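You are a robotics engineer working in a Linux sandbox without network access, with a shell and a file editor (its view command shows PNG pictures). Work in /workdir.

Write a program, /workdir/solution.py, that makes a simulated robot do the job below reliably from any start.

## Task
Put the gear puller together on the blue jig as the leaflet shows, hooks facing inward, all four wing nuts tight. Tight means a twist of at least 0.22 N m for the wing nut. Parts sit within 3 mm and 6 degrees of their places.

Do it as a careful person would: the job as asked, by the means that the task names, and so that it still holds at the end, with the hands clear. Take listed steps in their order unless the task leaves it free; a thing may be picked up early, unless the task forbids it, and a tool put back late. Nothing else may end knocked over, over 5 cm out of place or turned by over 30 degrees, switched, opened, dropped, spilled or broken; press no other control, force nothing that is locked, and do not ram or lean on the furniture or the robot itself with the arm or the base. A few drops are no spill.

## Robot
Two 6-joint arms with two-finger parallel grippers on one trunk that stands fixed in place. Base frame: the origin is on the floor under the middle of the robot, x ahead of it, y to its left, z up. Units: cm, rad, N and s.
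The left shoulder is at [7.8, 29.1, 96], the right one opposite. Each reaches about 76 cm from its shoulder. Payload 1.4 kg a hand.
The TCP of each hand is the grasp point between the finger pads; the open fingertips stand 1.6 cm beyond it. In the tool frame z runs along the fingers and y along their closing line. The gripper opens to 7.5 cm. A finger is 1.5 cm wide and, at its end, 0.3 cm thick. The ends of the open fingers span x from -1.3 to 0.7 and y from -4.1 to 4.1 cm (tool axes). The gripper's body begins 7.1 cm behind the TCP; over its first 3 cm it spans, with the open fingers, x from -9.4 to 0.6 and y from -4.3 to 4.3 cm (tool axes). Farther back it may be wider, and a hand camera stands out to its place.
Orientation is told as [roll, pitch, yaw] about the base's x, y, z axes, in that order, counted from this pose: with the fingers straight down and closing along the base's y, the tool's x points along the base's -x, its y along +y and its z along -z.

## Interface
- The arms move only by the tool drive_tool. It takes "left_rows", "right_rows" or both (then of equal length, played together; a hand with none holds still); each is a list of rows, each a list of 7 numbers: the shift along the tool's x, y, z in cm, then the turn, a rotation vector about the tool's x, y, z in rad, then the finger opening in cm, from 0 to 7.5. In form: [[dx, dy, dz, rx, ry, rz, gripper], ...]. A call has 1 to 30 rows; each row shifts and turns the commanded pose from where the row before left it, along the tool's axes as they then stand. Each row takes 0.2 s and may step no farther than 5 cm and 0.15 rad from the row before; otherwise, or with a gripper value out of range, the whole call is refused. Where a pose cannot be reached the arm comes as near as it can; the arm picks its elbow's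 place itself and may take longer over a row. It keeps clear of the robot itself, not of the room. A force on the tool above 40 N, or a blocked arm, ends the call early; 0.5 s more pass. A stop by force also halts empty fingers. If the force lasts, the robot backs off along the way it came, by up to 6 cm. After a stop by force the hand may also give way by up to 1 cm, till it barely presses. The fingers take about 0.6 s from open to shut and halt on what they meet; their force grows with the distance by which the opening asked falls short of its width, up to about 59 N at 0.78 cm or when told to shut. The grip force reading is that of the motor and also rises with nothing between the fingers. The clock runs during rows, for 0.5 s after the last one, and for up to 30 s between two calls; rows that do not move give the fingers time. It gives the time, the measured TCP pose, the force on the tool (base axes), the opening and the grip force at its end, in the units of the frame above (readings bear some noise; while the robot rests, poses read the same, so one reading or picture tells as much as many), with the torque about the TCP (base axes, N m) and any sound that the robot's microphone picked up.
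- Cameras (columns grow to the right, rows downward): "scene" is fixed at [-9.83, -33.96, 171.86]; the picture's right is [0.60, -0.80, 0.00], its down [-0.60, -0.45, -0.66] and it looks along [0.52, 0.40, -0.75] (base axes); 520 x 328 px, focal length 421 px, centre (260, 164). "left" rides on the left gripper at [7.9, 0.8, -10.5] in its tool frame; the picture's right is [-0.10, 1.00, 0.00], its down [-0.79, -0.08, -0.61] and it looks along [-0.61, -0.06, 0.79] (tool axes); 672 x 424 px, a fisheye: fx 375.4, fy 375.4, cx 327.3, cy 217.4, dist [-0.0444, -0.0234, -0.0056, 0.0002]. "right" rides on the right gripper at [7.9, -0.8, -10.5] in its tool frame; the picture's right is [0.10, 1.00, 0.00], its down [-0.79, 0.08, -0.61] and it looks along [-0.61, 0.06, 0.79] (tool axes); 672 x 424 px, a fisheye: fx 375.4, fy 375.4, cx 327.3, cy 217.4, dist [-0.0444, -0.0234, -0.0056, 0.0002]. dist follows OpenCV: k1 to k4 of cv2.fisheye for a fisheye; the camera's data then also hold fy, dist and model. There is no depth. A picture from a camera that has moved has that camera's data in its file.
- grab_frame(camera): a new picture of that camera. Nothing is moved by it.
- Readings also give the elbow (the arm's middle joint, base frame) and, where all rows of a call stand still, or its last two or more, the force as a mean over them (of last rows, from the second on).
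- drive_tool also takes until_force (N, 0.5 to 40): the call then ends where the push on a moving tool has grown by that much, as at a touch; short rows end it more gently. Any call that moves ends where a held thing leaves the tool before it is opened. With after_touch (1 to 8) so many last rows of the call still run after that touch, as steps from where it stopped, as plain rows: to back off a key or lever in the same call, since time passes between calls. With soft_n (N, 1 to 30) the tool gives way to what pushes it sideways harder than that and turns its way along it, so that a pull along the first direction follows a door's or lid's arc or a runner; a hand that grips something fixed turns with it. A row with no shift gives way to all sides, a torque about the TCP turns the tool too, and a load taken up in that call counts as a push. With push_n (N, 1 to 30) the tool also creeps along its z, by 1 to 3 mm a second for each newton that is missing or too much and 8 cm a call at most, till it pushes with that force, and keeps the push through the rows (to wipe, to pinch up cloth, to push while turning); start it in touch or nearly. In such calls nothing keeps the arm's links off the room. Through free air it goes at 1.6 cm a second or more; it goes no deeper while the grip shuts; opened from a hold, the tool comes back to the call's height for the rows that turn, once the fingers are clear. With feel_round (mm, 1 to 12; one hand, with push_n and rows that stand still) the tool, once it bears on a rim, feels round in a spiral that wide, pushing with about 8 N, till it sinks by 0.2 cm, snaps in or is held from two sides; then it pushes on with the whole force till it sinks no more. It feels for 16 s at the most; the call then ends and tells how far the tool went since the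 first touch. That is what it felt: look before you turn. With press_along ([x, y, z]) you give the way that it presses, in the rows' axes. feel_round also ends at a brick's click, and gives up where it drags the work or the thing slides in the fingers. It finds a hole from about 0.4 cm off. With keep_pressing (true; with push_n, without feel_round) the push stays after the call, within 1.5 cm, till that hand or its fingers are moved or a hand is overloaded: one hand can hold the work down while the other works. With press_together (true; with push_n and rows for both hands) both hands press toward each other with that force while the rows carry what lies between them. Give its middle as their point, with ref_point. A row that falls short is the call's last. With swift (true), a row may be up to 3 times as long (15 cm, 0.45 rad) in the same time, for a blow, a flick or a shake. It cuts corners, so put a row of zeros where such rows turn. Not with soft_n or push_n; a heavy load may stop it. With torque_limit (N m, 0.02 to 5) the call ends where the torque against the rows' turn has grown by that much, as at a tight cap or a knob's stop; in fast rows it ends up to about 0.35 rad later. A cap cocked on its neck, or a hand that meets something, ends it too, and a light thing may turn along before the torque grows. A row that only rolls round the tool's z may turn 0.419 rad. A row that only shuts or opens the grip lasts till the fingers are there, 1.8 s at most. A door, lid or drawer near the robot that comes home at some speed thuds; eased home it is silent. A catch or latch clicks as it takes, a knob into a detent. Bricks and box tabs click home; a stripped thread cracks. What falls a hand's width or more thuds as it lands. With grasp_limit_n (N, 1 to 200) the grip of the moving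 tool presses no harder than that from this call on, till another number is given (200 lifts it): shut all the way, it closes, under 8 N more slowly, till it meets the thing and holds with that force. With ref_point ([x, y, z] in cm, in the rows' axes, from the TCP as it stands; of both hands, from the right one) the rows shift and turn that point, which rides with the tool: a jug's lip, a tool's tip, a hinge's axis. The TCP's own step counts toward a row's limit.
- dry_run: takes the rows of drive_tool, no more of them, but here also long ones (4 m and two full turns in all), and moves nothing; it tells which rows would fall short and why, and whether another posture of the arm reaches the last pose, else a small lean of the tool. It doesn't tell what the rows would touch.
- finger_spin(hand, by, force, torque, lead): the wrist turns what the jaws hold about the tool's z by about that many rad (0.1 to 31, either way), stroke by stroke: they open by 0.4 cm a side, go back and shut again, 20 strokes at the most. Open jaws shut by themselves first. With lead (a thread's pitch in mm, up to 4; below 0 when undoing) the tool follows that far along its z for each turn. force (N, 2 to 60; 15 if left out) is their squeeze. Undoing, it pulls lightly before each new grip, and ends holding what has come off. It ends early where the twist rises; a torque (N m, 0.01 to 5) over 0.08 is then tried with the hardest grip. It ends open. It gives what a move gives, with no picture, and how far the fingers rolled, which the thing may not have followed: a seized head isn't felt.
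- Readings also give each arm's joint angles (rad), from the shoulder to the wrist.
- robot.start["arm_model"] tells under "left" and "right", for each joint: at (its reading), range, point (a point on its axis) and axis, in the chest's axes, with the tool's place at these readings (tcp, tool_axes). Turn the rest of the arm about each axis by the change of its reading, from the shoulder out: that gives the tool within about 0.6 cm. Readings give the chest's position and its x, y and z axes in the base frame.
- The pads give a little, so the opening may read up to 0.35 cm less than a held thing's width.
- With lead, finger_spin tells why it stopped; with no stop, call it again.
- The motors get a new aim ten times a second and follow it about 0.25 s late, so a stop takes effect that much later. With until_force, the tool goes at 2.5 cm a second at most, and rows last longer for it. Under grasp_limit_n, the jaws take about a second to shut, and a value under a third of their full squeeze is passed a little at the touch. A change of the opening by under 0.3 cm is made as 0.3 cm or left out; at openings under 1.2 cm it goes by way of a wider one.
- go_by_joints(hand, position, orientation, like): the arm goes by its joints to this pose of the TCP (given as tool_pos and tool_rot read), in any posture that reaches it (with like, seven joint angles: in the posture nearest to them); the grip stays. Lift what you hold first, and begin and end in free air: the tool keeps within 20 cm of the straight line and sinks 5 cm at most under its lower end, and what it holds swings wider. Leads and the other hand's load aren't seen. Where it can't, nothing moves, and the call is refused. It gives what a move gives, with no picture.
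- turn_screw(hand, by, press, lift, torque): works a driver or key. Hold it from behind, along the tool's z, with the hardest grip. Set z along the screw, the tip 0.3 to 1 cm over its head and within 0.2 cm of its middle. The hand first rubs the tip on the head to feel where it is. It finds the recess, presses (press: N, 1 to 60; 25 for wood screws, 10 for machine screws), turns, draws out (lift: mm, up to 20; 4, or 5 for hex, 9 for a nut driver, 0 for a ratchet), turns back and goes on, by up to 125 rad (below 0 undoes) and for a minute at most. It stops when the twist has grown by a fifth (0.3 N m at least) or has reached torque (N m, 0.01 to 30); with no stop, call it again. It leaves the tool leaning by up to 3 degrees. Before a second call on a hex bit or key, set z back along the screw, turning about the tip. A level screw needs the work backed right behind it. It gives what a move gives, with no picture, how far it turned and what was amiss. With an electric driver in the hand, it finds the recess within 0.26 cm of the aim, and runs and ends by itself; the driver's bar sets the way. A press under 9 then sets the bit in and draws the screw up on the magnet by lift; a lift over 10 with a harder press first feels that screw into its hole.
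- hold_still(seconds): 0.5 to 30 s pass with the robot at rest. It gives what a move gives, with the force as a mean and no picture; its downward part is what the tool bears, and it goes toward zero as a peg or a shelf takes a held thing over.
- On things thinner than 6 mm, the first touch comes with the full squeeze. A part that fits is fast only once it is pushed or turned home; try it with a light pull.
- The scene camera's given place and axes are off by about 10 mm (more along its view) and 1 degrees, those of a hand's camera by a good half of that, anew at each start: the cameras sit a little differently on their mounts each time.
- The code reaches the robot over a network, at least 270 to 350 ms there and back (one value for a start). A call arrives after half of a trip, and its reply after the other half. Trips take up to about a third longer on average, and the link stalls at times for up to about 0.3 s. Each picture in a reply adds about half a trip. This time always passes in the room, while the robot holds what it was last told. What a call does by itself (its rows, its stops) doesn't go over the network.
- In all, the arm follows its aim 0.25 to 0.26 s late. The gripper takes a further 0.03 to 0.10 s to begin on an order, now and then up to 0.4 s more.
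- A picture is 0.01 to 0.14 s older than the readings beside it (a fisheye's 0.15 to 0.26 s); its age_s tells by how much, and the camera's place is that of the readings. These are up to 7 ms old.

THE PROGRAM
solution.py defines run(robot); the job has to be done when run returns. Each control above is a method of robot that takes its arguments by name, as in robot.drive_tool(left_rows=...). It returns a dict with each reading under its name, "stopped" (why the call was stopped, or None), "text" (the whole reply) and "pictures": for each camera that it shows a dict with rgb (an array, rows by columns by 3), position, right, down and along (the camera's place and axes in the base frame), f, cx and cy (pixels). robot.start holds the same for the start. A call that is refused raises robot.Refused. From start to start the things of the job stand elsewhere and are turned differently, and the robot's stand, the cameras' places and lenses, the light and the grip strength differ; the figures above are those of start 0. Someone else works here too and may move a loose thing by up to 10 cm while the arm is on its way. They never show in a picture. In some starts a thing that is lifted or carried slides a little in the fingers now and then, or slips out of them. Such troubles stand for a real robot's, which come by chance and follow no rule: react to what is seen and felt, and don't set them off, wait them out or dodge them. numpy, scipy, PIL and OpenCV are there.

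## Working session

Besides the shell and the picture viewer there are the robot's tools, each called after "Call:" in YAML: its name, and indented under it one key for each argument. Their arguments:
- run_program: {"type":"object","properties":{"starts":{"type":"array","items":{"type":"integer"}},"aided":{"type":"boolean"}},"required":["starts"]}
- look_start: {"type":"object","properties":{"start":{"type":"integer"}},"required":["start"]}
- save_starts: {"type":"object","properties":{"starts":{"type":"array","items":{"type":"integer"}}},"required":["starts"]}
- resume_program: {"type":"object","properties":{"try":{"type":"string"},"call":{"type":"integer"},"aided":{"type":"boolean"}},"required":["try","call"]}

Start 0 reads:
time_s: 0.0
left_tool_pos: [29.02, 16.41, 100.9]
left_tool_rot: [-0.01, -0.005, -0.018]
left_ft_force: [-0.7, 0.1, 0.3]
left_moment: [-0.01, -0.01, -0.02]
left_opening: 7.49
left_finger_force: 0.0
left_joint angles: [0.457, 0.127, 0.0, 1.574, 1.431, 1.562, 0.442]
left_elbow: [10.81, 27.62, 122.2]
right_tool_pos: [28.42, -42.04, 96.44]
right_tool_rot: [0.007, 0.03, -0.014]
right_ft_force: [0.7, 0.6, -0.2]
right_moment: [0.01, -0.01, -0.02]
right_opening: 7.49
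right_finger_force: 0.1
right_joint angles: [-0.421, 0.113, 0.0, 1.772, 1.286, 1.576, -0.407]
right_elbow: [10.6, -32.0, 122.19]
chest position: [0.01, 0.0, 96.0]
chest axes: [[1.0, -0.0004, 0.0], [0.0004, 1.0, 0.0], [0.0, 0.0, 1.0]]
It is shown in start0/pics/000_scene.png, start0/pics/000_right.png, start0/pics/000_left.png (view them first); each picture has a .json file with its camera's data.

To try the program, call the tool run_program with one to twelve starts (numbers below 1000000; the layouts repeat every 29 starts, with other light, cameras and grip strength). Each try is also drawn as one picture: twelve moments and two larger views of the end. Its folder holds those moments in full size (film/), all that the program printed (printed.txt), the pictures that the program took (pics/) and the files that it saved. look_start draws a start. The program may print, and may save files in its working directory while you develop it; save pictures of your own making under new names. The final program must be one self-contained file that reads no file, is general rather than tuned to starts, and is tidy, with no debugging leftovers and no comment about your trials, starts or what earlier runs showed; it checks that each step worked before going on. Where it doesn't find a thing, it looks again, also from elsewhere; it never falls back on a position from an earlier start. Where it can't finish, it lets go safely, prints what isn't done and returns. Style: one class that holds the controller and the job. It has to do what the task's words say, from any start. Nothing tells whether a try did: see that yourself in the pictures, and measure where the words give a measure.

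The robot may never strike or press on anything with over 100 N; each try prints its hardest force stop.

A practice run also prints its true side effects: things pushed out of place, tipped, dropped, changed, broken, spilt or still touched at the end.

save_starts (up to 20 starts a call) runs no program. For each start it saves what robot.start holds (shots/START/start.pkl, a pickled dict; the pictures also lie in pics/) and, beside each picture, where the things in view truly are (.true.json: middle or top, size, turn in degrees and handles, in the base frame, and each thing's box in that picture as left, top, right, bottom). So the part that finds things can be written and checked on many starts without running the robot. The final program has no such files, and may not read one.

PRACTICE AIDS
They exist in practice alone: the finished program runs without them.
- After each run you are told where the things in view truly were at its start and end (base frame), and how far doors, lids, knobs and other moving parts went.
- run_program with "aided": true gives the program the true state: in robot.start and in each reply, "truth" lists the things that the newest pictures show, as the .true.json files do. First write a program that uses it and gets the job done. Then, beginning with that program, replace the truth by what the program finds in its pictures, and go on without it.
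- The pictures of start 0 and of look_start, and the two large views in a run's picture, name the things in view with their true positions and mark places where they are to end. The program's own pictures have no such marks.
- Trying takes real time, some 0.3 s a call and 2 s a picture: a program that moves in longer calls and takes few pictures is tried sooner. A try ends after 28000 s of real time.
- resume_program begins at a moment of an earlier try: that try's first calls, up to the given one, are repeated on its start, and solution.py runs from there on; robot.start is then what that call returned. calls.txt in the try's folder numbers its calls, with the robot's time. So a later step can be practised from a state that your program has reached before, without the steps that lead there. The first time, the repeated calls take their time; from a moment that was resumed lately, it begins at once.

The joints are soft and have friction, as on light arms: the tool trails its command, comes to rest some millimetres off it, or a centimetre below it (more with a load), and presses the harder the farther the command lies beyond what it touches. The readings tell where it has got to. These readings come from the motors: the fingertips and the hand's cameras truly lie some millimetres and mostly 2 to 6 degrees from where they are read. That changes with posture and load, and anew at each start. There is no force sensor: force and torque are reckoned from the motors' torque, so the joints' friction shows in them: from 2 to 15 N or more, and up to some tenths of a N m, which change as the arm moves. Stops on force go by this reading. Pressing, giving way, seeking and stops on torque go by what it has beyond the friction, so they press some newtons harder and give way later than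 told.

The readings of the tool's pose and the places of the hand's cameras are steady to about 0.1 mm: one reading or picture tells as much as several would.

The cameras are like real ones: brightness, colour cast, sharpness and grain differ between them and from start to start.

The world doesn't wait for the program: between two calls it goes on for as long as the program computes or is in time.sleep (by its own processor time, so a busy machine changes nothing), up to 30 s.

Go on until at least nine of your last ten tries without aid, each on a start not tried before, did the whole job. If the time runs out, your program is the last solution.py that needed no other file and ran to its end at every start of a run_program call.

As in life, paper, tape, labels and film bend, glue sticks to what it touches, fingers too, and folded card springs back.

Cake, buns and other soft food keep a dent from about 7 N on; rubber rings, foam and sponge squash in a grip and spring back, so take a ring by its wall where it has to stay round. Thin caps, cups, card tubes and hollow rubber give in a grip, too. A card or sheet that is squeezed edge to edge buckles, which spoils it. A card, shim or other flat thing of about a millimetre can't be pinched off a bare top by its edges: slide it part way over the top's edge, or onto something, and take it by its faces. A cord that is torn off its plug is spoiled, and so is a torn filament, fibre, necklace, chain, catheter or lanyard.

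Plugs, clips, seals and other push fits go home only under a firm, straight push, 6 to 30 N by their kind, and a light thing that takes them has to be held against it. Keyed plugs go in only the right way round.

```bash
cd /workdir; ls -laR . | head -50; cat start0/pics/*.json; nproc; free -g; python3 --version
```

```text
.:
total 16
drwxr-xr-x  4 agent agent 4096 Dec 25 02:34 .
drwxr-xr-x 22 root  root  4096 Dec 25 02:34 ..
drwxr-xr-x  2 agent agent 4096 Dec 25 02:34 pics
drwxr-xr-x  3 agent agent 4096 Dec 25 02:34 start0

./pics:
total 8
drwxr-xr-x 2 agent agent 4096 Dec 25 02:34 .
drwxr-xr-x 4 agent agent 4096 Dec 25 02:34 ..

./start0:
total 12
drwxr-xr-x 3 agent agent 4096 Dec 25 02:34 .
drwxr-xr-x 4 agent agent 4096 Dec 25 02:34 ..
drwxr-xr-x 2 agent agent 4096 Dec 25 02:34 pics

./start0/pics:
total 1064
drwxr-xr-x 2 agent agent   4096 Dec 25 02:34 .
drwxr-xr-x 3 agent agent   4096 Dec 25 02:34 ..
-rw-r--r-- 1 agent agent    275 Jan  1  1970 000_left.json
-rw-r--r-- 1 agent agent 346720 Jan  1  1970 000_left.png
-rw-r--r-- 1 agent agent    273 Jan  1  1970 000_right.json
-rw-r--r-- 1 agent agent 421547 Jan  1  1970 000_right.png
-rw-r--r-- 1 agent agent    195 Jan  1  1970 000_scene.json
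-rw-r--r-- 1 agent agent 295251 Jan  1  1970 000_scene.png
{"position": [21.05, 17.49, 111.37], "right": [0.1167, 0.9931, -0.0107], "down": [0.783, -0.0853, 0.6162], "along": [0.6111, -0.0803, -0.7875], "f": 375.4, "cx": 327.3, "cy": 217.4, "fy": 375.4, "dist": [-0.0444, -0.0234, -0.0056, 0.0002], "model": "fisheye", "age_s": 0.171}{"position": [20.84, -42.79, 107.06], "right": [-0.0818, 0.9966, 0.0099], "down": [0.806, 0.0603, 0.589], "along": [0.5863, 0.0562, -0.8081], "f": 375.4, "cx": 327.3, "cy": 217.4, "fy": 375.4, "dist": [-0.0444, -0.0234, -0.0056, 0.0002], "model": "fisheye", "age_s": 0.169}{"position": [-9.83, -33.96, 171.86], "right": [0.6017, -0.7987, 0.0], "down": [-0.602, -0.4535, -0.6572], "along": [0.5249, 0.3955, -0.7537], "f": 420.6, "cx": 260.0, "cy": 164.0, "age_s": 0.08}2
               total        used        free      shared  buff/cache   available
Mem:               3           0           3           0           0           3
Swap:              0           0           0
Python 3.13.15
```

View /workdir/start0/pics/000_scene.png

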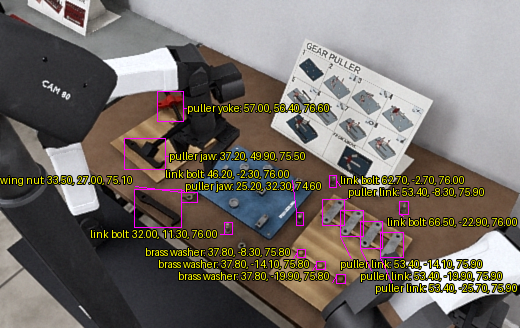

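View /workdir/start0/pics/000_right.png

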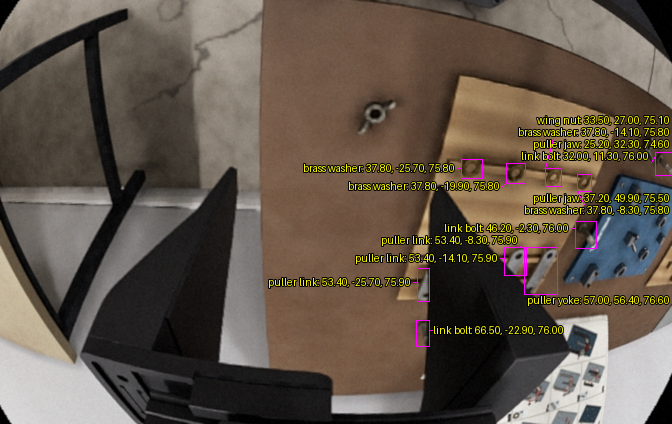

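View /workdir/start0/pics/000_left.png

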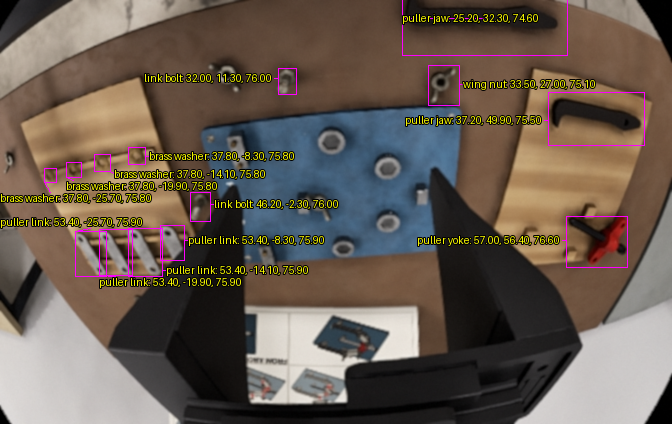

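Call:
save_starts:
  starts: [0,1,2,3,4,5,6,7,8,9,10,11,12,13,14,15,16,17,18,19]

```text
shots/0: start.pkl, pics/000_scene.true.json, pics/000_right.true.json, pics/000_left.true.json
shots/1: start.pkl, pics/000_scene.true.json, pics/000_right.true.json, pics/000_left.true.json
shots/2: start.pkl, pics/000_scene.true.json, pics/000_right.true.json, pics/000_left.true.json
shots/3: start.pkl, pics/000_scene.true.json, pics/000_right.true.json, pics/000_left.true.json
shots/4: start.pkl, pics/000_scene.true.json, pics/000_right.true.json, pics/000_left.true.json
shots/5: start.pkl, pics/000_scene.true.json, pics/000_right.true.json, pics/000_left.true.json
shots/6: start.pkl, pics/000_scene.true.json, pics/000_right.true.json, pics/000_left.true.json
shots/7: start.pkl, pics/000_scene.true.json, pics/000_right.true.json, pics/000_left.true.json
shots/8: start.pkl, pics/000_scene.true.json, pics/000_right.true.json, pics/000_left.true.json
shots/9: start.pkl, pics/000_scene.true.json, pics/000_right.true.json, pics/000_left.true.json
shots/10: start.pkl, pics/000_scene.true.json, pics/000_right.true.json, pics/000_left.true.json
shots/11: start.pkl, pics/000_scene.true.json, pics/000_right.true.json, pics/000_left.true.json
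shots/12: start.pkl, pics/000_scene.true.json, pics/000_right.true.json, pics/000_left.true.json
shots/13: start.pkl, pics/000_scene.true.json, pics/000_right.true.json, pics/000_left.true.json
shots/14: start.pkl, pics/000_scene.true.json, pics/000_right.true.json, pics/000_left.true.json
shots/15: start.pkl, pics/000_scene.true.json, pics/000_right.true.json, pics/000_left.true.json
shots/16: start.pkl, pics/000_scene.true.json, pics/000_right.true.json, pics/000_left.true.json
shots/17: start.pkl, pics/000_scene.true.json, pics/000_right.true.json, pics/000_left.true.json
shots/18: start.pkl, pics/000_scene.true.json, pics/000_right.true.json, pics/000_left.true.json
shots/19: start.pkl, pics/000_scene.true.json, pics/000_right.true.json, pics/000_left.true.json
```

```bash
cd /workdir; ls -R shots | head -40; cat shots/0/pics/*scene*.true.json; pip list 2>/dev/null
```

```text
shots:
0
1
10
11
12
13
14
15
16
17
18
19
2
3
4
5
6
7
8
9

shots/0:
pics
start.pkl

shots/0/pics:
000_left.json
000_left.png
000_left.true.json
000_right.json
000_right.png
000_right.true.json
000_scene.json
000_scene.png
000_scene.true.json

shots/1:
pics
start.pkl
{"time_s": 0.0, "things": [{"name": "puller yoke", "centre": [57.0, 56.4, 76.6], "size": [10.4, 20.0, 3.3], "yaw": -27.0, "tilt": 0, "foot_top_z": [74.9, 78.2], "box": [157, 91, 183, 121]}, {"name": "puller jaw", "centre": [37.2, 49.9, 75.5], "size": [3.8, 17.5, 1.2], "yaw": 175.0, "tilt": 180, "foot_top_z": [74.9, 76.1], "box": [124, 138, 165, 169]}, {"name": "puller jaw", "centre": [25.2, 32.3, 74.6], "size": [3.8, 17.5, 1.2], "yaw": 3.0, "tilt": 0, "foot_top_z": [74.0, 75.2], "box": [134, 189, 181, 227]}, {"name": "link bolt", "centre": [32.0, 11.3, 76.0], "size": [1.7, 2.0, 4.0], "yaw": 89.0, "tilt": 0, "foot_top_z": [74.0, 78.0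], "box": [224, 222, 232, 234]}, {"name": "puller link", "centre": [53.4, -8.3, 75.9], "size": [9.4, 2.4, 0.5], "yaw": 0.0, "tilt": 0, "foot_top_z": [75.7, 76.2], "box": [322, 199, 344, 225]}, {"name": "brass washer", "centre": [37.8, -8.3, 75.8], "size": [2.2, 2.2, 0.2], "yaw": -90.0, "tilt": 0, "foot_top_z": [75.7, 75.9], "box": [297, 249, 305, 257]}, {"name": "link bolt", "centre": [46.2, -2.3, 76.0], "size": [1.7, 2.0, 4.0], "yaw": 155.0, "tilt": 0, "foot_top_z": [74.0, 78.0], "box": [296, 212, 303, 225]}, {"name": "puller link", "centre": [53.4, -14.1, 75.9], "size": [9.4, 2.4, 0.5], "yaw": 0.0, "tilt": 0, "foot_top_z": [75.7, 76.2], "box": [340, 210, 363, 236]}, {"name": "brass washer", "centre": [37.8, -14.1, 75.8], "size": [2.2, 2.2, 0.2], "yaw": -90.0, "tilt": 0, "foot_top_z": [75.7, 75.9], "box": [316, 261, 325, 269]}, {"name": "link bolt", "centre": [66.5, -22.9, 76.0], "size": [1.7, 2.0, 4.0], "yaw": 145.0, "tilt": 0, "foot_top_z": [74.0, 78.0], "box": [399, 201, 408, 214]}, {"name": "puller link", "centre": [53.4, -19.9, 75.9], "size": [9.4, 2.4, 0.5], "yaw": 0.0, "tilt": 0, "foot_top_z": [75.7, 76.2], "box": [360, 221, 382, 248]}, {"name": "brass washer", "centre": [37.8, -19.9, 75.8], "size": [2.2, 2.2, 0.2], "yaw": -90.0, "tilt": 0, "foot_top_z": [75.7, 75.9], "box": [336, 274, 345, 283]}, {"name": "link bolt", "centre": [62.7, -2.7, 76.0], "size": [1.7, 2.0, 4.0], "yaw": -11.0, "tilt": 0, "foot_top_z": [74.0, 78.0], "box": [329, 175, 336, 187]}, {"name": "puller link", "centre": [53.4, -25.7, 75.9], "size": [9.4, 2.4, 0.5], "yaw": 0.0, "tilt": 0, "foot_top_z": [75.7, 76.2], "box": [380, 232, 403, 257]}, {"name": "brass washer", "centre": [37.8, -25.7, 75.8], "size": [2.2, 2.2, 0.2], "yaw": -90.0, "tilt": 0, "foot_top_z": [75.7, 75.9]}, {"name": "wing nut",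 "centre": [33.5, 27.0, 75.1], "size": [4.4, 1.9, 2.2], "yaw": 146.0, "tilt": 0, "foot_top_z": [74.0, 76.2], "box": [181, 192, 197, 202]}]}
```

Call:
save_starts:
  starts: [20,21,22,23,24,25,26,27,28,29,30,31,32,33,34,35,36,37,38,39]

```text
shots/20: start.pkl, pics/000_scene.true.json, pics/000_right.true.json, pics/000_left.true.json
shots/21: start.pkl, pics/000_scene.true.json, pics/000_right.true.json, pics/000_left.true.json
shots/22: start.pkl, pics/000_scene.true.json, pics/000_right.true.json, pics/000_left.true.json
shots/23: start.pkl, pics/000_scene.true.json, pics/000_right.true.json, pics/000_left.true.json
shots/24: start.pkl, pics/000_scene.true.json, pics/000_right.true.json, pics/000_left.true.json
shots/25: start.pkl, pics/000_scene.true.json, pics/000_right.true.json, pics/000_left.true.json
shots/26: start.pkl, pics/000_scene.true.json, pics/000_right.true.json, pics/000_left.true.json
shots/27: start.pkl, pics/000_scene.true.json, pics/000_right.true.json, pics/000_left.true.json
shots/28: start.pkl, pics/000_scene.true.json, pics/000_right.true.json, pics/000_left.true.json
shots/29: start.pkl, pics/000_scene.true.json, pics/000_right.true.json, pics/000_left.true.json
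shots/30: start.pkl, pics/000_scene.true.json, pics/000_right.true.json, pics/000_left.true.json
shots/31: start.pkl, pics/000_scene.true.json, pics/000_right.true.json, pics/000_left.true.json
shots/32: start.pkl, pics/000_scene.true.json, pics/000_right.true.json, pics/000_left.true.json
shots/33: start.pkl, pics/000_scene.true.json, pics/000_right.true.json, pics/000_left.true.json
shots/34: start.pkl, pics/000_scene.true.json, pics/000_right.true.json, pics/000_left.true.json
shots/35: start.pkl, pics/000_scene.true.json, pics/000_right.true.json, pics/000_left.true.json
shots/36: start.pkl, pics/000_scene.true.json, pics/000_right.true.json, pics/000_left.true.json
shots/37: start.pkl, pics/000_scene.true.json, pics/000_right.true.json, pics/000_left.true.json
shots/38: start.pkl, pics/000_scene.true.json, pics/000_right.true.json, pics/000_left.true.json
shots/39: start.pkl, pics/000_scene.true.json, pics/000_right.true.json, pics/000_left.true.json
```

```bash
cd /workdir; mkdir -p tmp dev; cat > dev/mont.py <<'E'
import sys,cv2,numpy as np
def mont(files,out,cols=3,scale=1.0,labels=None):
    ims=[cv2.imread(f) if isinstance(f,str) else f for f in files]
    ims=[cv2.resize(i,None,fx=scale,fy=scale,interpolation=cv2.INTER_CUBIC if scale>1 else cv2.INTER_AREA) for i in ims]
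    h=max(i.shape[0] for i in ims);w=max(i.shape[1] for i in ims)
    rows=(len(ims)+cols-1)//cols
    M=np.zeros((rows*h,cols*w,3),np.uint8)
    for k,i in enumerate(ims):
        r,c=divmod(k,cols)
        M[r*h:r*h+i.shape[0],c*w:c*w+i.shape[1]]=i
        l=labels[k] if labels else (files[k][-24:] if isinstance(files[k],str) else str(k))
        cv2.putText(M,l,(c*w+3,r*h+14),0,0.45,(0,255,255),1)
    cv2.imwrite(out,M)
if __name__=='__main__':
    mont(sys.argv[4:],sys.argv[1],int(sys.argv[2]),float(sys.argv[3]))
E
python3 dev/mont.py tmp/a.png 3 1 shots/{0..11}/pics/000_scene.png; python3 dev/mont.py tmp/b.png 1 3 shots/0/pics/000_scene.png
```

```text
(no output)
```

View /workdir/tmp/a.png

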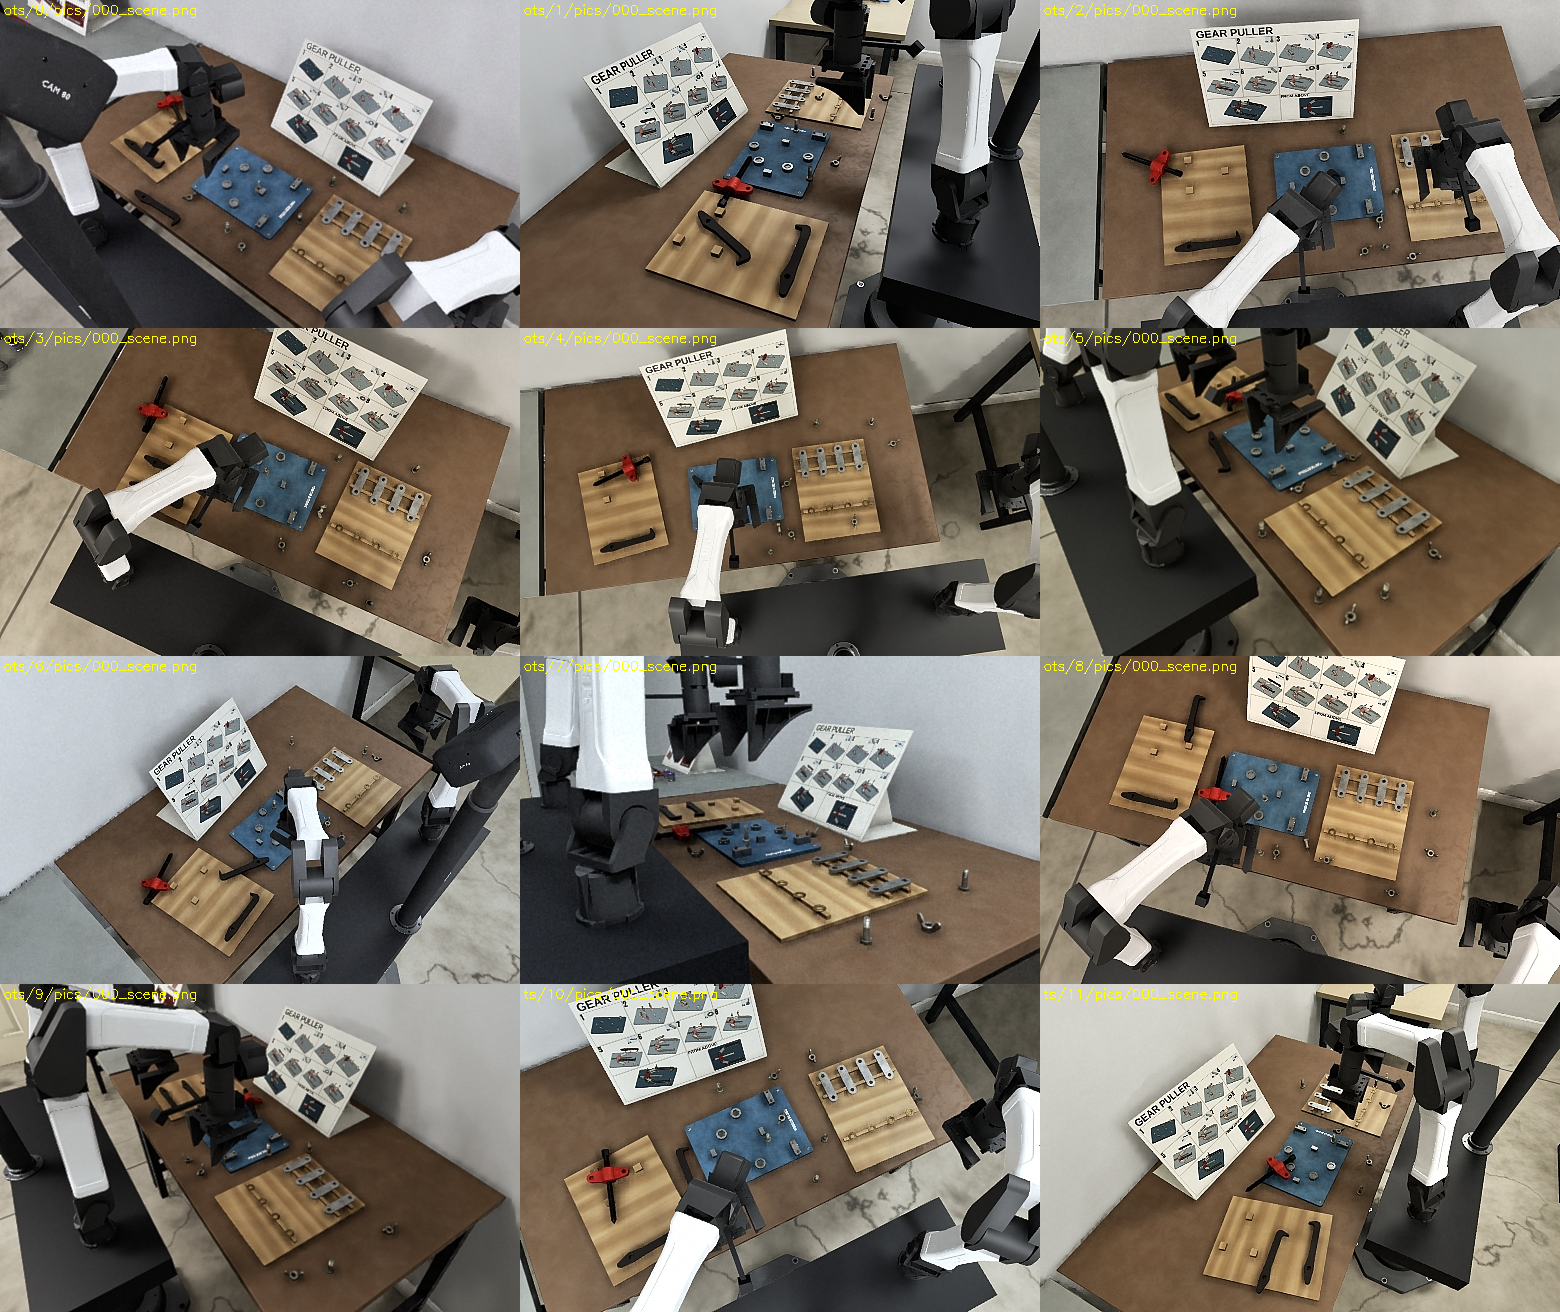

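View /workdir/tmp/b.png

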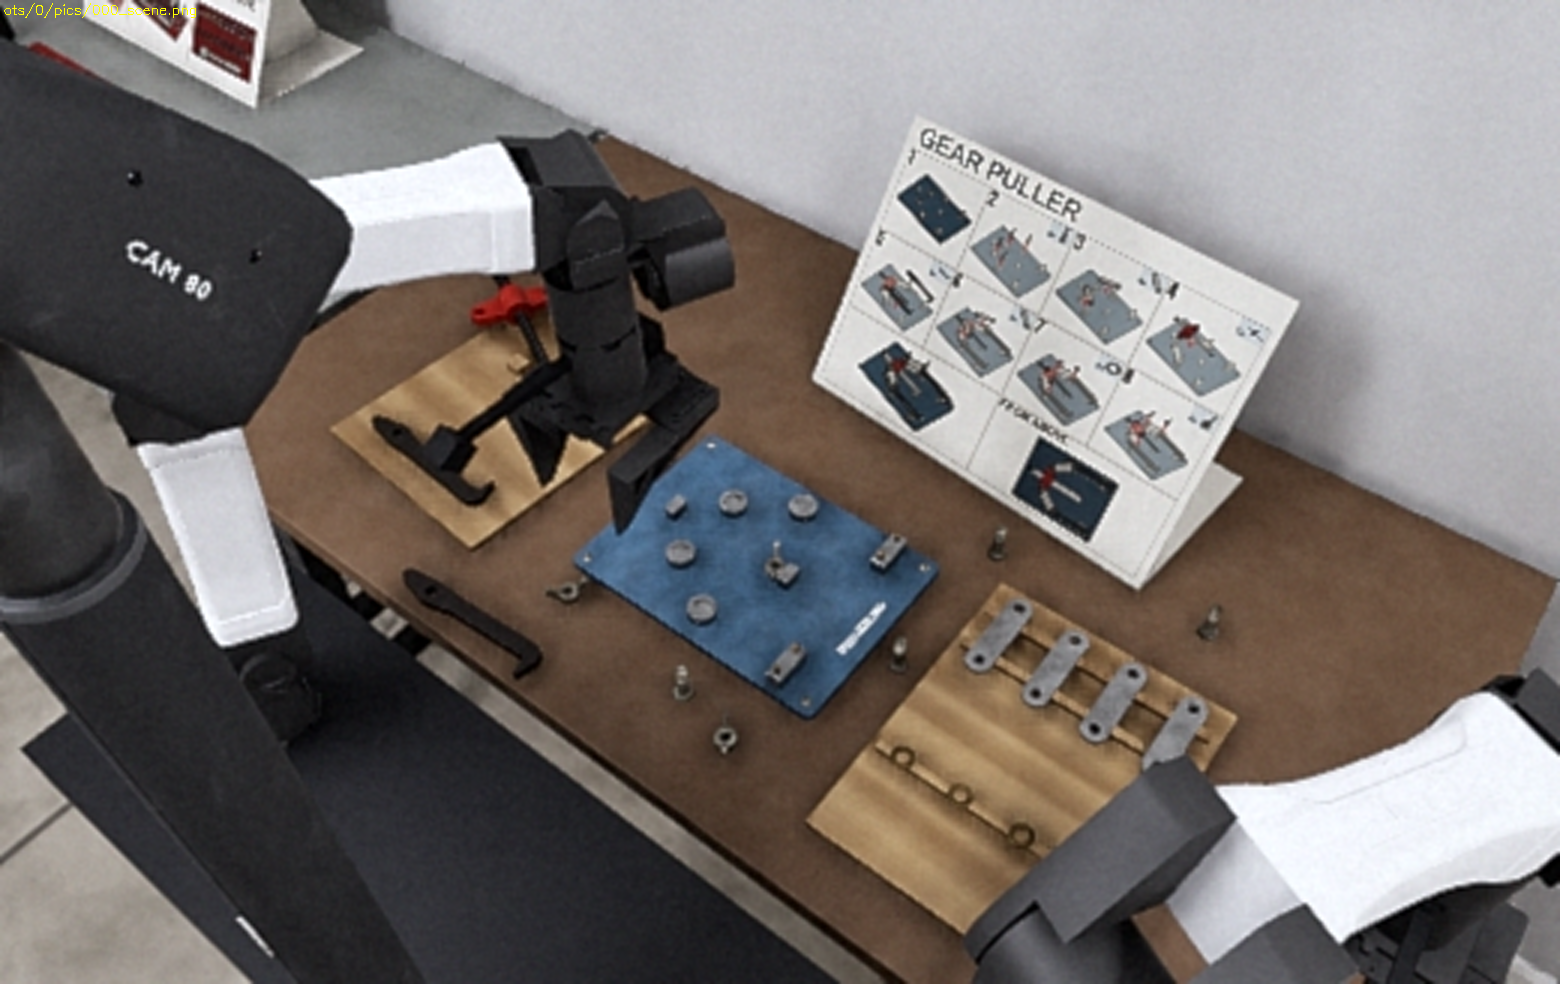

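```bash
cd /workdir; cat > dev/truths.py <<'E'
import json,sys,pickle
for s in range(int(sys.argv[1]),int(sys.argv[2])):
    T={}
    for c in ['scene','left','right']:
        for t in json.load(open(f'shots/{s}/pics/000_{c}.true.json'))['things']:
            T[(t['name'],tuple(t['centre']))]=t
    d=pickle.load(open(f'shots/{s}/start.pkl','rb'))
    print('==',s,'chest',d['chest position'],d['chest axes'][0],'L',d['left_tool_pos'],'R',d['right_tool_pos'])
    names=sorted(set(k[0] for k in T))
    for n in names:
        ts=[t for k,t in T.items() if k[0]==n]
        if n in('puller link','brass washer'): ts=[ts[0],ts[-1]]
        print('  ',n,' '.join(f"({t['centre'][0]:.0f},{t['centre'][1]:.0f},{t['centre'][2]} y{t['yaw']:.0f}{' t%d'%t['tilt'] if t['tilt'] else ''})" for t in ts))
E
python3 dev/truths.py 0 32
```

```text
== 0 chest [0.01, 0.0, 96.0] [1.0, -0.0004, 0.0] L [29.02, 16.41, 100.9] R [28.42, -42.04, 96.44]
   brass washer (38,-8,75.8 y-90) (38,-26,75.8 y-90)
   link bolt (32,11,76.0 y89) (46,-2,76.0 y155) (66,-23,76.0 y145) (63,-3,76.0 y-11)
   puller jaw (37,50,75.5 y175 t180) (25,32,74.6 y3)
   puller link (53,-8,75.9 y0) (53,-26,75.9 y0)
   puller yoke (57,56,76.6 y-27)
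   wing nut (34,27,75.1 y146)
== 1 chest [-0.01, -0.0, 96.0] [1.0, -0.0004, 0.0] L [26.31, 6.43, 96.89] R [33.79, -29.76, 96.59]
   brass washer (38,-18,75.8 y-90) (38,-36,75.8 y-90)
   link bolt (46,-7,77.0 y171) (52,-46,76.0 y-8) (37,13,77.0 y129) (26,-23,76.0 y65)
   puller jaw (33,37,75.5 y180 t180) (49,37,75.5 y-116)
   puller link (53,-18,75.9 y0) (53,-36,75.9 y0)
   puller yoke (53,20,75.8 y3 t1)
   wing nut (24,-37,75.1 y7)
== 2 chest [0.0, -0.0, 96.0] [1.0, -0.0004, 0.0] L [26.81, 5.58, 99.04] R [34.82, -26.77, 98.89]
   brass washer (38,-28,75.8 y-90) (38,-46,75.8 y-90)
   link bolt (54,-53,76.0 y-16) (42,-23,76.0 y-111) (28,-18,76.0 y179) (62,-11,76.0 y-20)
   puller jaw (34,29,75.5 y-179 t180) (43,-3,75.6 y59)
   puller link (53,-28,75.9 y0) (53,-46,75.9 y0)
   puller yoke (58,44,76.2 y153 t11)
   wing nut (28,-12,75.1 y124)
== 3 chest [0.01, 0.02, 96.01] [1.0, -0.0004, 0.0] L [31.43, 12.12, 96.65] R [23.94, -48.02, 102.42]
   brass washer (42,-19,75.8 y-93) (41,-36,75.8 y-93)
   link bolt (25,-34,76.0 y16) (62,-11,76.0 y-57) (49,7,77.0 y98) (68,-34,76.0 y150)
   puller jaw (30,35,75.5 y178 t180) (37,34,75.5 y-2)
   puller link (57,-20,75.9 y-3) (56,-37,75.9 y-3)
   puller yoke (56,48,75.7 y96 t12)
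   wing nut (28,-28,75.1 y111)
== 4 chest [0.0, -0.0, 96.01] [1.0, 0.0, 0.0] L [32.57, 22.78, 96.61] R [28.08, -42.77, 99.39]
   brass washer (38,2,75.8 y-90) (38,-16,75.8 y-90)
   link bolt (33,12,74.7 y95 t97) (67,-4,76.0 y-93) (27,16,76.0 y-36) (65,-23,76.0 y-176)
   puller jaw (36,60,75.5 y-172 t180) (47,33,75.6 y-48)
   puller link (53,2,75.9 y0) (53,-16,75.9 y0)
   puller yoke (59,61,76.6 y-161 t15)
   wing nut (56,-28,75.1 y-74)
== 5 chest [0.01, -0.01, 96.0] [1.0, -0.0004, 0.0] L [27.55, 0.92, 96.91] R [30.65, -24.98, 96.55]
   brass washer (38,-28,75.8 y-90) (38,-46,75.8 y-90)
   link bolt (26,-28,76.0 y17) (37,-54,76.0 y-154) (26,-48,76.0 y-40) (51,-22,76.0 y14)
   puller jaw (33,28,75.5 y-177 t180) (32,3,74.6 y-11)
   puller link (53,-28,75.9 y0) (53,-46,75.9 y0)
   puller yoke (48,24,76.6 y147)
   wing nut (59,-21,75.1 y-35 t2)
== 6 chest [0.0, 0.0, 96.0] [1.0, -0.0004, 0.0] L [26.56, 5.91, 96.88] R [23.21, -49.5, 98.87]
   brass washer (34,-28,75.8 y-89) (35,-45,75.8 y-89)
   link bolt (70,-38,76.0 y85) (54,-10,77.0 y-139) (46,-54,76.0 y-69)
   puller jaw (33,28,75.5 y-171 t180) (44,15,75.6 y159)
   puller link (50,-27,75.9 y1) (50,-45,75.9 y1)
   puller yoke (62,37,75.7 y26 t13)
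   wing nut (40,-54,75.1 y-166) (30,2,75.1 y156)
== 7 chest [-0.01, 0.01, 95.98] [1.0, -0.0004, 0.0] L [30.09, 14.18, 96.63] R [28.45, -17.12, 101.37]
   brass washer (38,-8,75.8 y-90) (38,-26,75.8 y-90)
   link bolt (44,13,77.0 y-167) (39,-35,76.0 y-40) (53,10,77.0 y-102) (67,-31,76.0 y16)
   puller jaw (37,50,75.5 y176 t180) (44,50,75.5 y-4)
   puller link (53,-8,75.9 y0) (53,-26,75.9 y0)
   puller yoke (36,27,75.7 y85)
   wing nut (62,10,75.1 y-175)
== 8 chest [-0.02, 0.01, 95.99] [1.0, 0.0, 0.0] L [30.18, 14.31, 96.67] R [26.84, -44.84, 96.39]
   brass washer (50,-7,75.8 y-90) (50,-24,75.8 y-90)
   link bolt (55,15,77.0 y-121) (39,12,76.0 y-177) (63,-35,76.0 y89) (44,-1,74.7 y114 t97)
   puller jaw (46,48,75.5 y-179 t180) (75,44,75.3 y98 t5)
   puller link (65,-7,75.9 y0) (65,-24,75.9 y0)
   puller yoke (55,30,76.7 y95)
   wing nut (40,7,75.1 y-176)
== 9 chest [0.0, 0.01, 96.01] [1.0, -0.0004, 0.0] L [27.51, 0.33, 97.03] R [30.72, -30.7, 96.65]
   brass washer (43,-28,75.8 y-90) (43,-46,75.8 y-90)
   link bolt (47,-5,77.0 y-95) (45,-57,76.0 y108) (66,-24,76.0 y176) (55,-19,77.0 y-98)
   puller jaw (42,25,75.5 y179 t180) (49,25,75.5 y-1)
   puller link (58,-28,75.9 y0) (58,-46,75.9 y0)
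   puller yoke (63,5,76.4 y-22 t19)
   wing nut (34,-8,75.1 y-74)
== 10 chest [-0.0, 0.02, 95.99] [1.0, -0.0004, 0.0] L [27.37, 2.89, 96.94] R [19.94, -52.22, 96.43]
   brass washer (40,-35,75.8 y-93) (40,-53,75.8 y-93)
   link bolt (69,-9,76.0 y112) (34,-21,76.0 y-8) (43,-28,76.0 y50) (50,-15,77.0 y-67)
   puller jaw (38,24,75.5 y-175 t180) (49,8,74.6 y88)
   puller link (56,-36,75.9 y-3) (55,-54,75.9 y-3)
   puller yoke (55,27,76.8 y-102 t6)
   wing nut (66,-24,75.1 y-74)
== 11 chest [0.01, -0.02, 96.0] [1.0, -0.0004, 0.0] L [31.32, 11.92, 96.72] R [31.59, -11.32, 96.64]
   brass washer (33,-3,75.8 y-90) (33,-21,75.8 y-90)
   link bolt (23,24,76.0 y15) (38,10,77.0 y6) (33,-25,76.0 y108) (60,-13,76.0 y-88)
   puller jaw (29,48,75.5 y-166 t180) (37,55,75.5 y9)
   puller link (48,-3,75.9 y0) (48,-21,75.9 y0)
   puller yoke (50,32,76.7 y158)
   wing nut (26,-15,76.0 y1)
== 12 chest [-0.01, 0.01, 95.99] [1.0, 0.0, 0.0] L [30.68, 25.05, 96.64] R [27.27, -2.52, 96.94]
   brass washer (33,7,75.8 y-90) (33,-11,75.8 y-90)
   link bolt (25,10,76.9 y78) (28,20,76.0 y57) (23,33,76.0 y76) (57,-16,76.0 y109)
   puller jaw (28,61,75.5 y-179 t180) (42,71,75.5 y111)
   puller link (48,7,75.9 y0) (48,-11,75.9 y0)
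   puller yoke (50,49,76.3 y156 t5)
   wing nut (26,28,75.1 y-142)
== 13 chest [0.01, -0.0, 95.99] [1.0, 0.0, 0.0] L [27.09, -1.09, 97.06] R [28.42, -36.71, 96.57]
   brass washer (33,-23,75.8 y-90) (33,-41,75.8 y-90)
   link bolt (39,-48,74.7 y4 t97) (32,-50,76.0 y177) (41,-50,76.0 y-165) (36,-55,76.0 y-6)
   puller jaw (31,36,75.5 y177 t180) (39,35,75.5 y-3)
   puller link (48,-23,75.9 y0) (48,-41,75.9 y0)
   puller yoke (40,12,76.7 y-54)
   wing nut (23,-10,75.1 y39)
== 14 chest [0.0, -0.0, 96.01] [1.0, -0.0004, 0.0] L [32.11, 9.97, 96.68] R [33.86, -20.31, 96.72]
   brass washer (38,-18,75.8 y-90) (38,-36,75.8 y-90)
   link bolt (34,-28,76.9 y-109) (66,-25,76.0 y-103) (34,-20,76.9 y-51) (24,-21,76.0 y-8)
   puller jaw (35,37,75.5 y176 t180) (54,42,75.5 y-170)
   puller link (53,-18,75.9 y0) (53,-36,75.9 y0)
   puller yoke (56,20,76.6 y164 t1)
   wing nut (42,-2,76.1 y-99)
== 15 chest [-0.0, -0.0, 95.99] [1.0, -0.0004, 0.0] L [26.48, -5.08, 97.27] R [31.8, -44.83, 98.9]
   brass washer (33,-43,75.8 y-90) (33,-61,75.8 y-90)
   link bolt (20,-51,76.0 y-3) (25,-30,76.0 y140) (26,-20,76.0 y99) (64,-50,76.0 y-93)
   puller jaw (29,15,75.5 y179 t180) (31,-7,75.6 y-92 t6)
   puller link (48,-43,75.9 y0) (48,-61,75.9 y0)
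   puller yoke (61,17,75.6 y121 t2)
   wing nut (29,-16,75.1 y163)
== 16 chest [-0.0, 0.01, 96.0] [1.0, -0.0004, 0.0] L [29.76, 15.14, 96.64] R [31.01, -12.46, 100.42]
   brass washer (38,-4,75.8 y-100) (36,-22,75.8 y-100)
   link bolt (38,17,77.0 y-120) (58,13,76.0 y-143) (27,11,76.0 y-71) (42,-18,76.9 y-126)
   puller jaw (28,55,75.5 y174 t180) (36,54,75.5 y-6)
   puller link (54,-7,75.9 y-10) (51,-24,75.9 y-10)
   puller yoke (53,43,76.6 y-17)
   wing nut (37,23,76.1 y178)
== 17 chest [0.0, 0.02, 96.0] [1.0, -0.0004, 0.0] L [27.51, 1.13, 96.76] R [19.85, -52.37, 96.34]
   brass washer (33,-28,75.8 y-90) (33,-46,75.8 y-90)
   link bolt (21,-36,76.0 y-86) (47,-6,77.0 y88) (40,-34,76.9 y160) (37,-23,76.0 y34)
   puller jaw (27,27,75.5 y-174 t180) (34,28,75.5 y6)
   puller link (48,-28,75.9 y0) (48,-46,75.9 y0)
   puller yoke (50,21,76.6 y-40)
   wing nut (24,4,75.1 y76)
== 18 chest [-0.0, 0.0, 95.99] [1.0, -0.0004, 0.0] L [30.09, 14.57, 101.39] R [30.92, -12.21, 96.7]
   brass washer (41,3,75.8 y-93) (40,-14,75.8 y-93)
   link bolt (28,24,76.0 y-92) (32,11,76.0 y-98) (28,-20,76.0 y-31) (66,-19,76.0 y164)
   puller jaw (33,57,75.5 y180 t180) (56,66,75.5 y-70)
   puller link (56,2,75.9 y-3) (56,-15,75.9 y-3)
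   puller yoke (55,42,76.4 y6 t4)
   wing nut (33,-7,76.0 y-22)
== 19 chest [0.01, 0.0, 95.99] [1.0, 0.0, 0.0] L [34.57, 18.8, 96.77] R [27.14, -3.47, 96.92]
   brass washer (33,7,75.8 y-90) (33,-11,75.8 y-90)
   link bolt (24,18,76.0 y-20) (59,38,76.0 y108) (29,-20,76.0 y79) (60,-8,76.0 y56)
   puller jaw (30,66,75.5 y173 t180) (54,53,75.5 y176)
   puller link (48,7,75.9 y0) (48,-11,75.9 y0)
   puller yoke (28,41,76.1 y-59 t25)
   wing nut (27,-17,74.7 y-172 t122)
== 20 chest [-0.01, 0.0, 96.0] [1.0, -0.0004, 0.0] L [30.11, 26.27, 96.58] R [26.62, -5.94, 99.26]
   brass washer (28,2,75.8 y-90) (28,-16,75.8 y-90)
   link bolt (51,-6,76.0 y-169) (45,17,77.0 y3) (22,10,76.0 y-163) (40,-25,76.0 y-113)
   puller jaw (28,62,75.5 y173 t180) (36,47,75.6 y-7)
   puller link (43,2,75.9 y0) (43,-16,75.9 y0)
   puller yoke (58,61,75.6 y14 t14)
   wing nut (32,17,76.1 y-92)
== 21 chest [-0.01, -0.0, 96.0] [1.0, 0.0, 0.0] L [29.52, 36.89, 101.45] R [31.13, -35.62, 96.44]
   brass washer (33,7,75.8 y-90) (33,-11,75.8 y-90)
   link bolt (56,35,76.0 y170) (42,-24,76.0 y129) (27,17,76.0 y-80) (60,-13,76.0 y126)
   puller jaw (32,66,75.5 y166 t180) (39,65,75.5 y-14)
   puller link (48,7,75.9 y0) (48,-11,75.9 y0)
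   puller yoke (55,69,76.6 y153 t12)
   wing nut (20,-12,75.1 y-118)
== 22 chest [0.0, -0.02, 96.0] [1.0, 0.0, 0.0] L [26.82, -2.06, 97.07] R [27.19, -34.15, 96.56]
   brass washer (33,-28,75.8 y-90) (33,-46,75.8 y-90)
   link bolt (54,-2,76.0 y137) (45,-23,76.0 y-176) (25,-22,76.0 y66) (29,-52,76.0 y13)
   puller jaw (28,31,75.5 y177 t180) (51,6,75.6 y75)
   puller link (48,-28,75.9 y0) (48,-46,75.9 y0)
   puller yoke (54,40,76.6 y84)
   wing nut (22,-45,75.1 y51)
== 23 chest [-0.01, -0.01, 96.01] [1.0, -0.0004, 0.0] L [29.62, 15.16, 96.68] R [31.76, -9.74, 96.79]
   brass washer (33,-3,75.8 y-90) (33,-21,75.8 y-90)
   link bolt (38,18,77.0 y-143) (24,18,76.0 y-6) (27,9,76.0 y134) (24,-30,76.0 y-113)
   puller jaw (28,52,75.5 y-179 t180) (26,33,75.1 y23 t3)
   puller link (48,-3,75.9 y0) (48,-21,75.9 y0)
   puller yoke (54,63,76.6 y139)
   wing nut (20,-21,75.1 y-115)
== 24 chest [0.02, -0.0, 95.99] [1.0, -0.0004, 0.0] L [26.29, 6.57, 96.84] R [31.29, -24.29, 100.36]
   brass washer (38,-18,75.8 y-90) (38,-36,75.8 y-90)
   link bolt (47,-3,77.0 y96) (25,-41,76.0 y19) (30,-20,76.9 y-149) (31,-27,76.9 y151)
   puller jaw (33,40,75.5 y-176 t180) (42,14,75.6 y-47)
   puller link (53,-18,75.9 y0) (53,-36,75.9 y0)
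   puller yoke (55,38,76.7 y-32 t2)
   wing nut (28,7,75.1 y168)
== 25 chest [-0.01, 0.0, 96.0] [1.0, -0.0004, 0.0] L [27.57, 0.87, 96.91] R [21.12, -51.65, 98.6]
   brass washer (43,-33,75.8 y-90) (43,-51,75.8 y-90)
   link bolt (60,-57,74.7 y-93 t97) (33,-22,76.0 y-98) (34,-59,76.0 y-148) (50,-14,77.0 y-88)
   puller jaw (44,24,75.5 y-180 t180) (60,1,75.6 y4)
   puller link (58,-33,75.9 y0) (58,-51,75.9 y0)
   puller yoke (66,35,76.6 y170)
   wing nut (37,-8,75.1 y0)
== 26 chest [-0.01, 0.02, 96.02] [1.0, -0.0004, 0.0] L [27.39, 2.77, 96.84] R [31.15, -28.4, 101.57]
   brass washer (38,-18,75.8 y-90) (38,-36,75.8 y-90)
   link bolt (61,-11,76.0 y136) (57,2,77.0 y174) (26,-24,76.0 y-97) (26,-45,76.0 y-178)
   puller jaw (34,38,75.5 y-165 t180) (41,40,75.5 y15)
   puller link (53,-18,75.9 y0) (53,-36,75.9 y0)
   puller yoke (57,41,76.6 y-144 t2)
   wing nut (39,-49,75.1 y-10)
== 27 chest [0.0, 0.01, 96.01] [1.0, -0.0004, 0.0] L [30.19, 14.95, 101.27] R [26.93, -44.74, 96.46]
   brass washer (43,-9,75.8 y-89) (43,-26,75.8 y-89)
   link bolt (30,18,76.0 y-170) (53,14,77.0 y114) (49,-2,76.0 y-28) (64,16,76.0 y96)
   puller jaw (38,46,75.5 y-174 t180) (28,34,74.6 y-3)
   puller link (58,-8,75.9 y1) (58,-26,75.9 y1)
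   puller yoke (64,47,76.6 y85 t3)
   wing nut (32,4,75.1 y-5)
== 28 chest [-0.0, -0.01, 96.01] [1.0, -0.0004, 0.0] L [28.89, 41.21, 96.35] R [31.71, -24.02, 102.54]
   brass washer (38,-18,75.8 y-90) (38,-36,75.8 y-90)
   link bolt (63,-4,76.0 y72) (63,1,76.0 y62) (32,-31,76.9 y-47) (68,-40,76.0 y148)
   puller jaw (30,38,75.5 y176 t180) (37,37,75.5 y-4)
   puller link (53,-18,75.9 y0) (53,-36,75.9 y0)
   puller yoke (56,17,77.1 y-87 t12)
   wing nut (28,-0,75.1 y125)
== 29 chest [-0.01, 0.0, 95.98] [1.0, -0.0004, 0.0] L [32.97, 21.75, 96.56] R [28.43, -42.06, 96.46]
   brass washer (38,-8,75.8 y-90) (38,-26,75.8 y-90)
   link bolt (32,11,76.0 y89) (46,-2,76.0 y155) (66,-23,76.0 y145) (63,-3,76.0 y-11)
   puller jaw (37,50,75.5 y175 t180) (25,32,74.6 y3)
   puller link (53,-8,75.9 y0) (53,-26,75.9 y0)
   puller yoke (57,56,76.6 y-27)
   wing nut (34,27,75.1 y146)
== 30 chest [-0.0, 0.0, 95.98] [1.0, -0.0004, 0.0] L [26.26, 6.48, 99.71] R [33.57, -21.22, 96.61]
   brass washer (38,-18,75.8 y-90) (38,-36,75.8 y-90)
   link bolt (46,-7,77.0 y171) (52,-46,76.0 y-8) (37,13,77.0 y129) (26,-23,76.0 y65)
   puller jaw (33,37,75.5 y180 t180) (49,37,75.5 y-116)
   puller link (53,-18,75.9 y0) (53,-36,75.9 y0)
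   puller yoke (53,20,75.8 y3 t1)
   wing nut (24,-37,75.1 y7)
== 31 chest [-0.01, -0.01, 96.0] [1.0, -0.0004, 0.0] L [27.38, 3.43, 96.78] R [28.74, -16.92, 102.15]
   brass washer (38,-28,75.8 y-90) (38,-46,75.8 y-90)
   link bolt (54,-53,76.0 y-16) (42,-23,76.0 y-111) (28,-18,76.0 y179) (62,-11,76.0 y-20)
   puller jaw (34,29,75.5 y-179 t180) (43,-3,75.6 y59)
   puller link (53,-28,75.9 y0) (53,-46,75.9 y0)
   puller yoke (58,44,76.2 y153 t11)
   wing nut (28,-12,75.1 y124)
```

```bash
cd /workdir; cat > dev/base.py <<'E'
import numpy as np, cv2, pickle, time
from scipy.spatial.transform import Rotation as Rot
np.set_printoptions(precision=2,suppress=True,linewidth=200)
D=np.diag([-1.,1,-1])
def RR(rpy): return Rot.from_euler('xyz',rpy).as_matrix()@D
def RPY(R): return Rot.from_matrix(R@D).as_euler('xyz')
class B:
    def __init__(s,robot):
        s.r=robot; s.last=robot.start; s.op={'left':7.5,'right':7.5}; s.log=[]
    def pose(s,h): return np.array(s.last[h+'_tool_pos']),RR(s.last[h+'_tool_rot'])
    def rows(s,p0,R0,p,R,op,step=3.,astep=0.13):
        w=Rot.from_matrix(R0.T@R).as_rotvec(); d=p-p0
        n=int(max(1,np.ceil(np.linalg.norm(d)/step),np.ceil(np.linalg.norm(w)/astep)))
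        out=[]
        for i in range(n):
            Ri=R0@Rot.from_rotvec(w*i/n).as_matrix()
            out.append([*map(float,Ri.T@d/n),*map(float,w/n),op])
        return out
    def drive(s,h,rows,**k):
        for i in range(0,len(rows),30):
            s.last=s.r.drive_tool(**{h+'_rows':rows[i:i+30]},**k)
        return s.last
    def go(s,h,p,rpy,op=None,**k):
        if op is not None: s.op[h]=op
        p0,R0=s.pose(h)
        r=s.drive(h,s.rows(p0,R0,np.array(p,float),RR(rpy),s.op[h]),**k)
        print(h,'go',np.array(p),np.array(rpy),'->',r[h+'_tool_pos'],r[h+'_tool_rot'],r[h+'_ft_force'],r['stopped'],'t',r['time_s'],list(r['pictures']))
        return r
    def grab(s,c):
        r=s.r.grab_frame(camera=c); s.log.append(r); return r
    def save(s): pickle.dump(s.log,open('log.pkl','wb'))
E
cat dev/base.py > solution.py; cat >> solution.py <<'E'
def run(robot):
    b=B(robot)
    print([ (t['name'],t['centre']) for t in robot.start['truth']] if isinstance(robot.start['truth'],list) else robot.start['truth'])
    print(dir(robot))
    r=b.go('left',[45,14,100],[0,0,0]); print(r['text']); print(r.keys())
    for i in range(3):
        r=b.drive('left',[[0,0,0,0,0,0,7.5]]); print(r['left_tool_pos'],r['left_tool_rot'],r['time_s'])
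    r=b.grab('left'); print(r['text']); print(r.keys())
    b.go('left',[50,10,95],[0,-0.3,0]); b.grab('left')
    b.go('left',[56,10,93],[0,-0.45,0]); b.grab('left')
    b.go('left',[58,18,91],[0,-0.45,0]); b.grab('left')
    b.go('left',[58,2,91],[0,-0.45,0]); b.grab('left')
    b.go('left',[58,2,85],[0,-0.45,0]); b.grab('left')
    b.go('left',[58,18,85],[0,-0.45,0]); b.grab('left')
    b.go('left',[42,14,92],[0,0.4,0]); b.grab('left')
    b.go('left',[42,14,85],[0,0.3,0]); b.grab('left')
    b.go('left',[42,20,83],[0,0.,0]); b.grab('left')
    b.go('left',[42,8,83],[0,0.,0]); b.grab('left')
    b.save()
E
```

```text
(no output)
```

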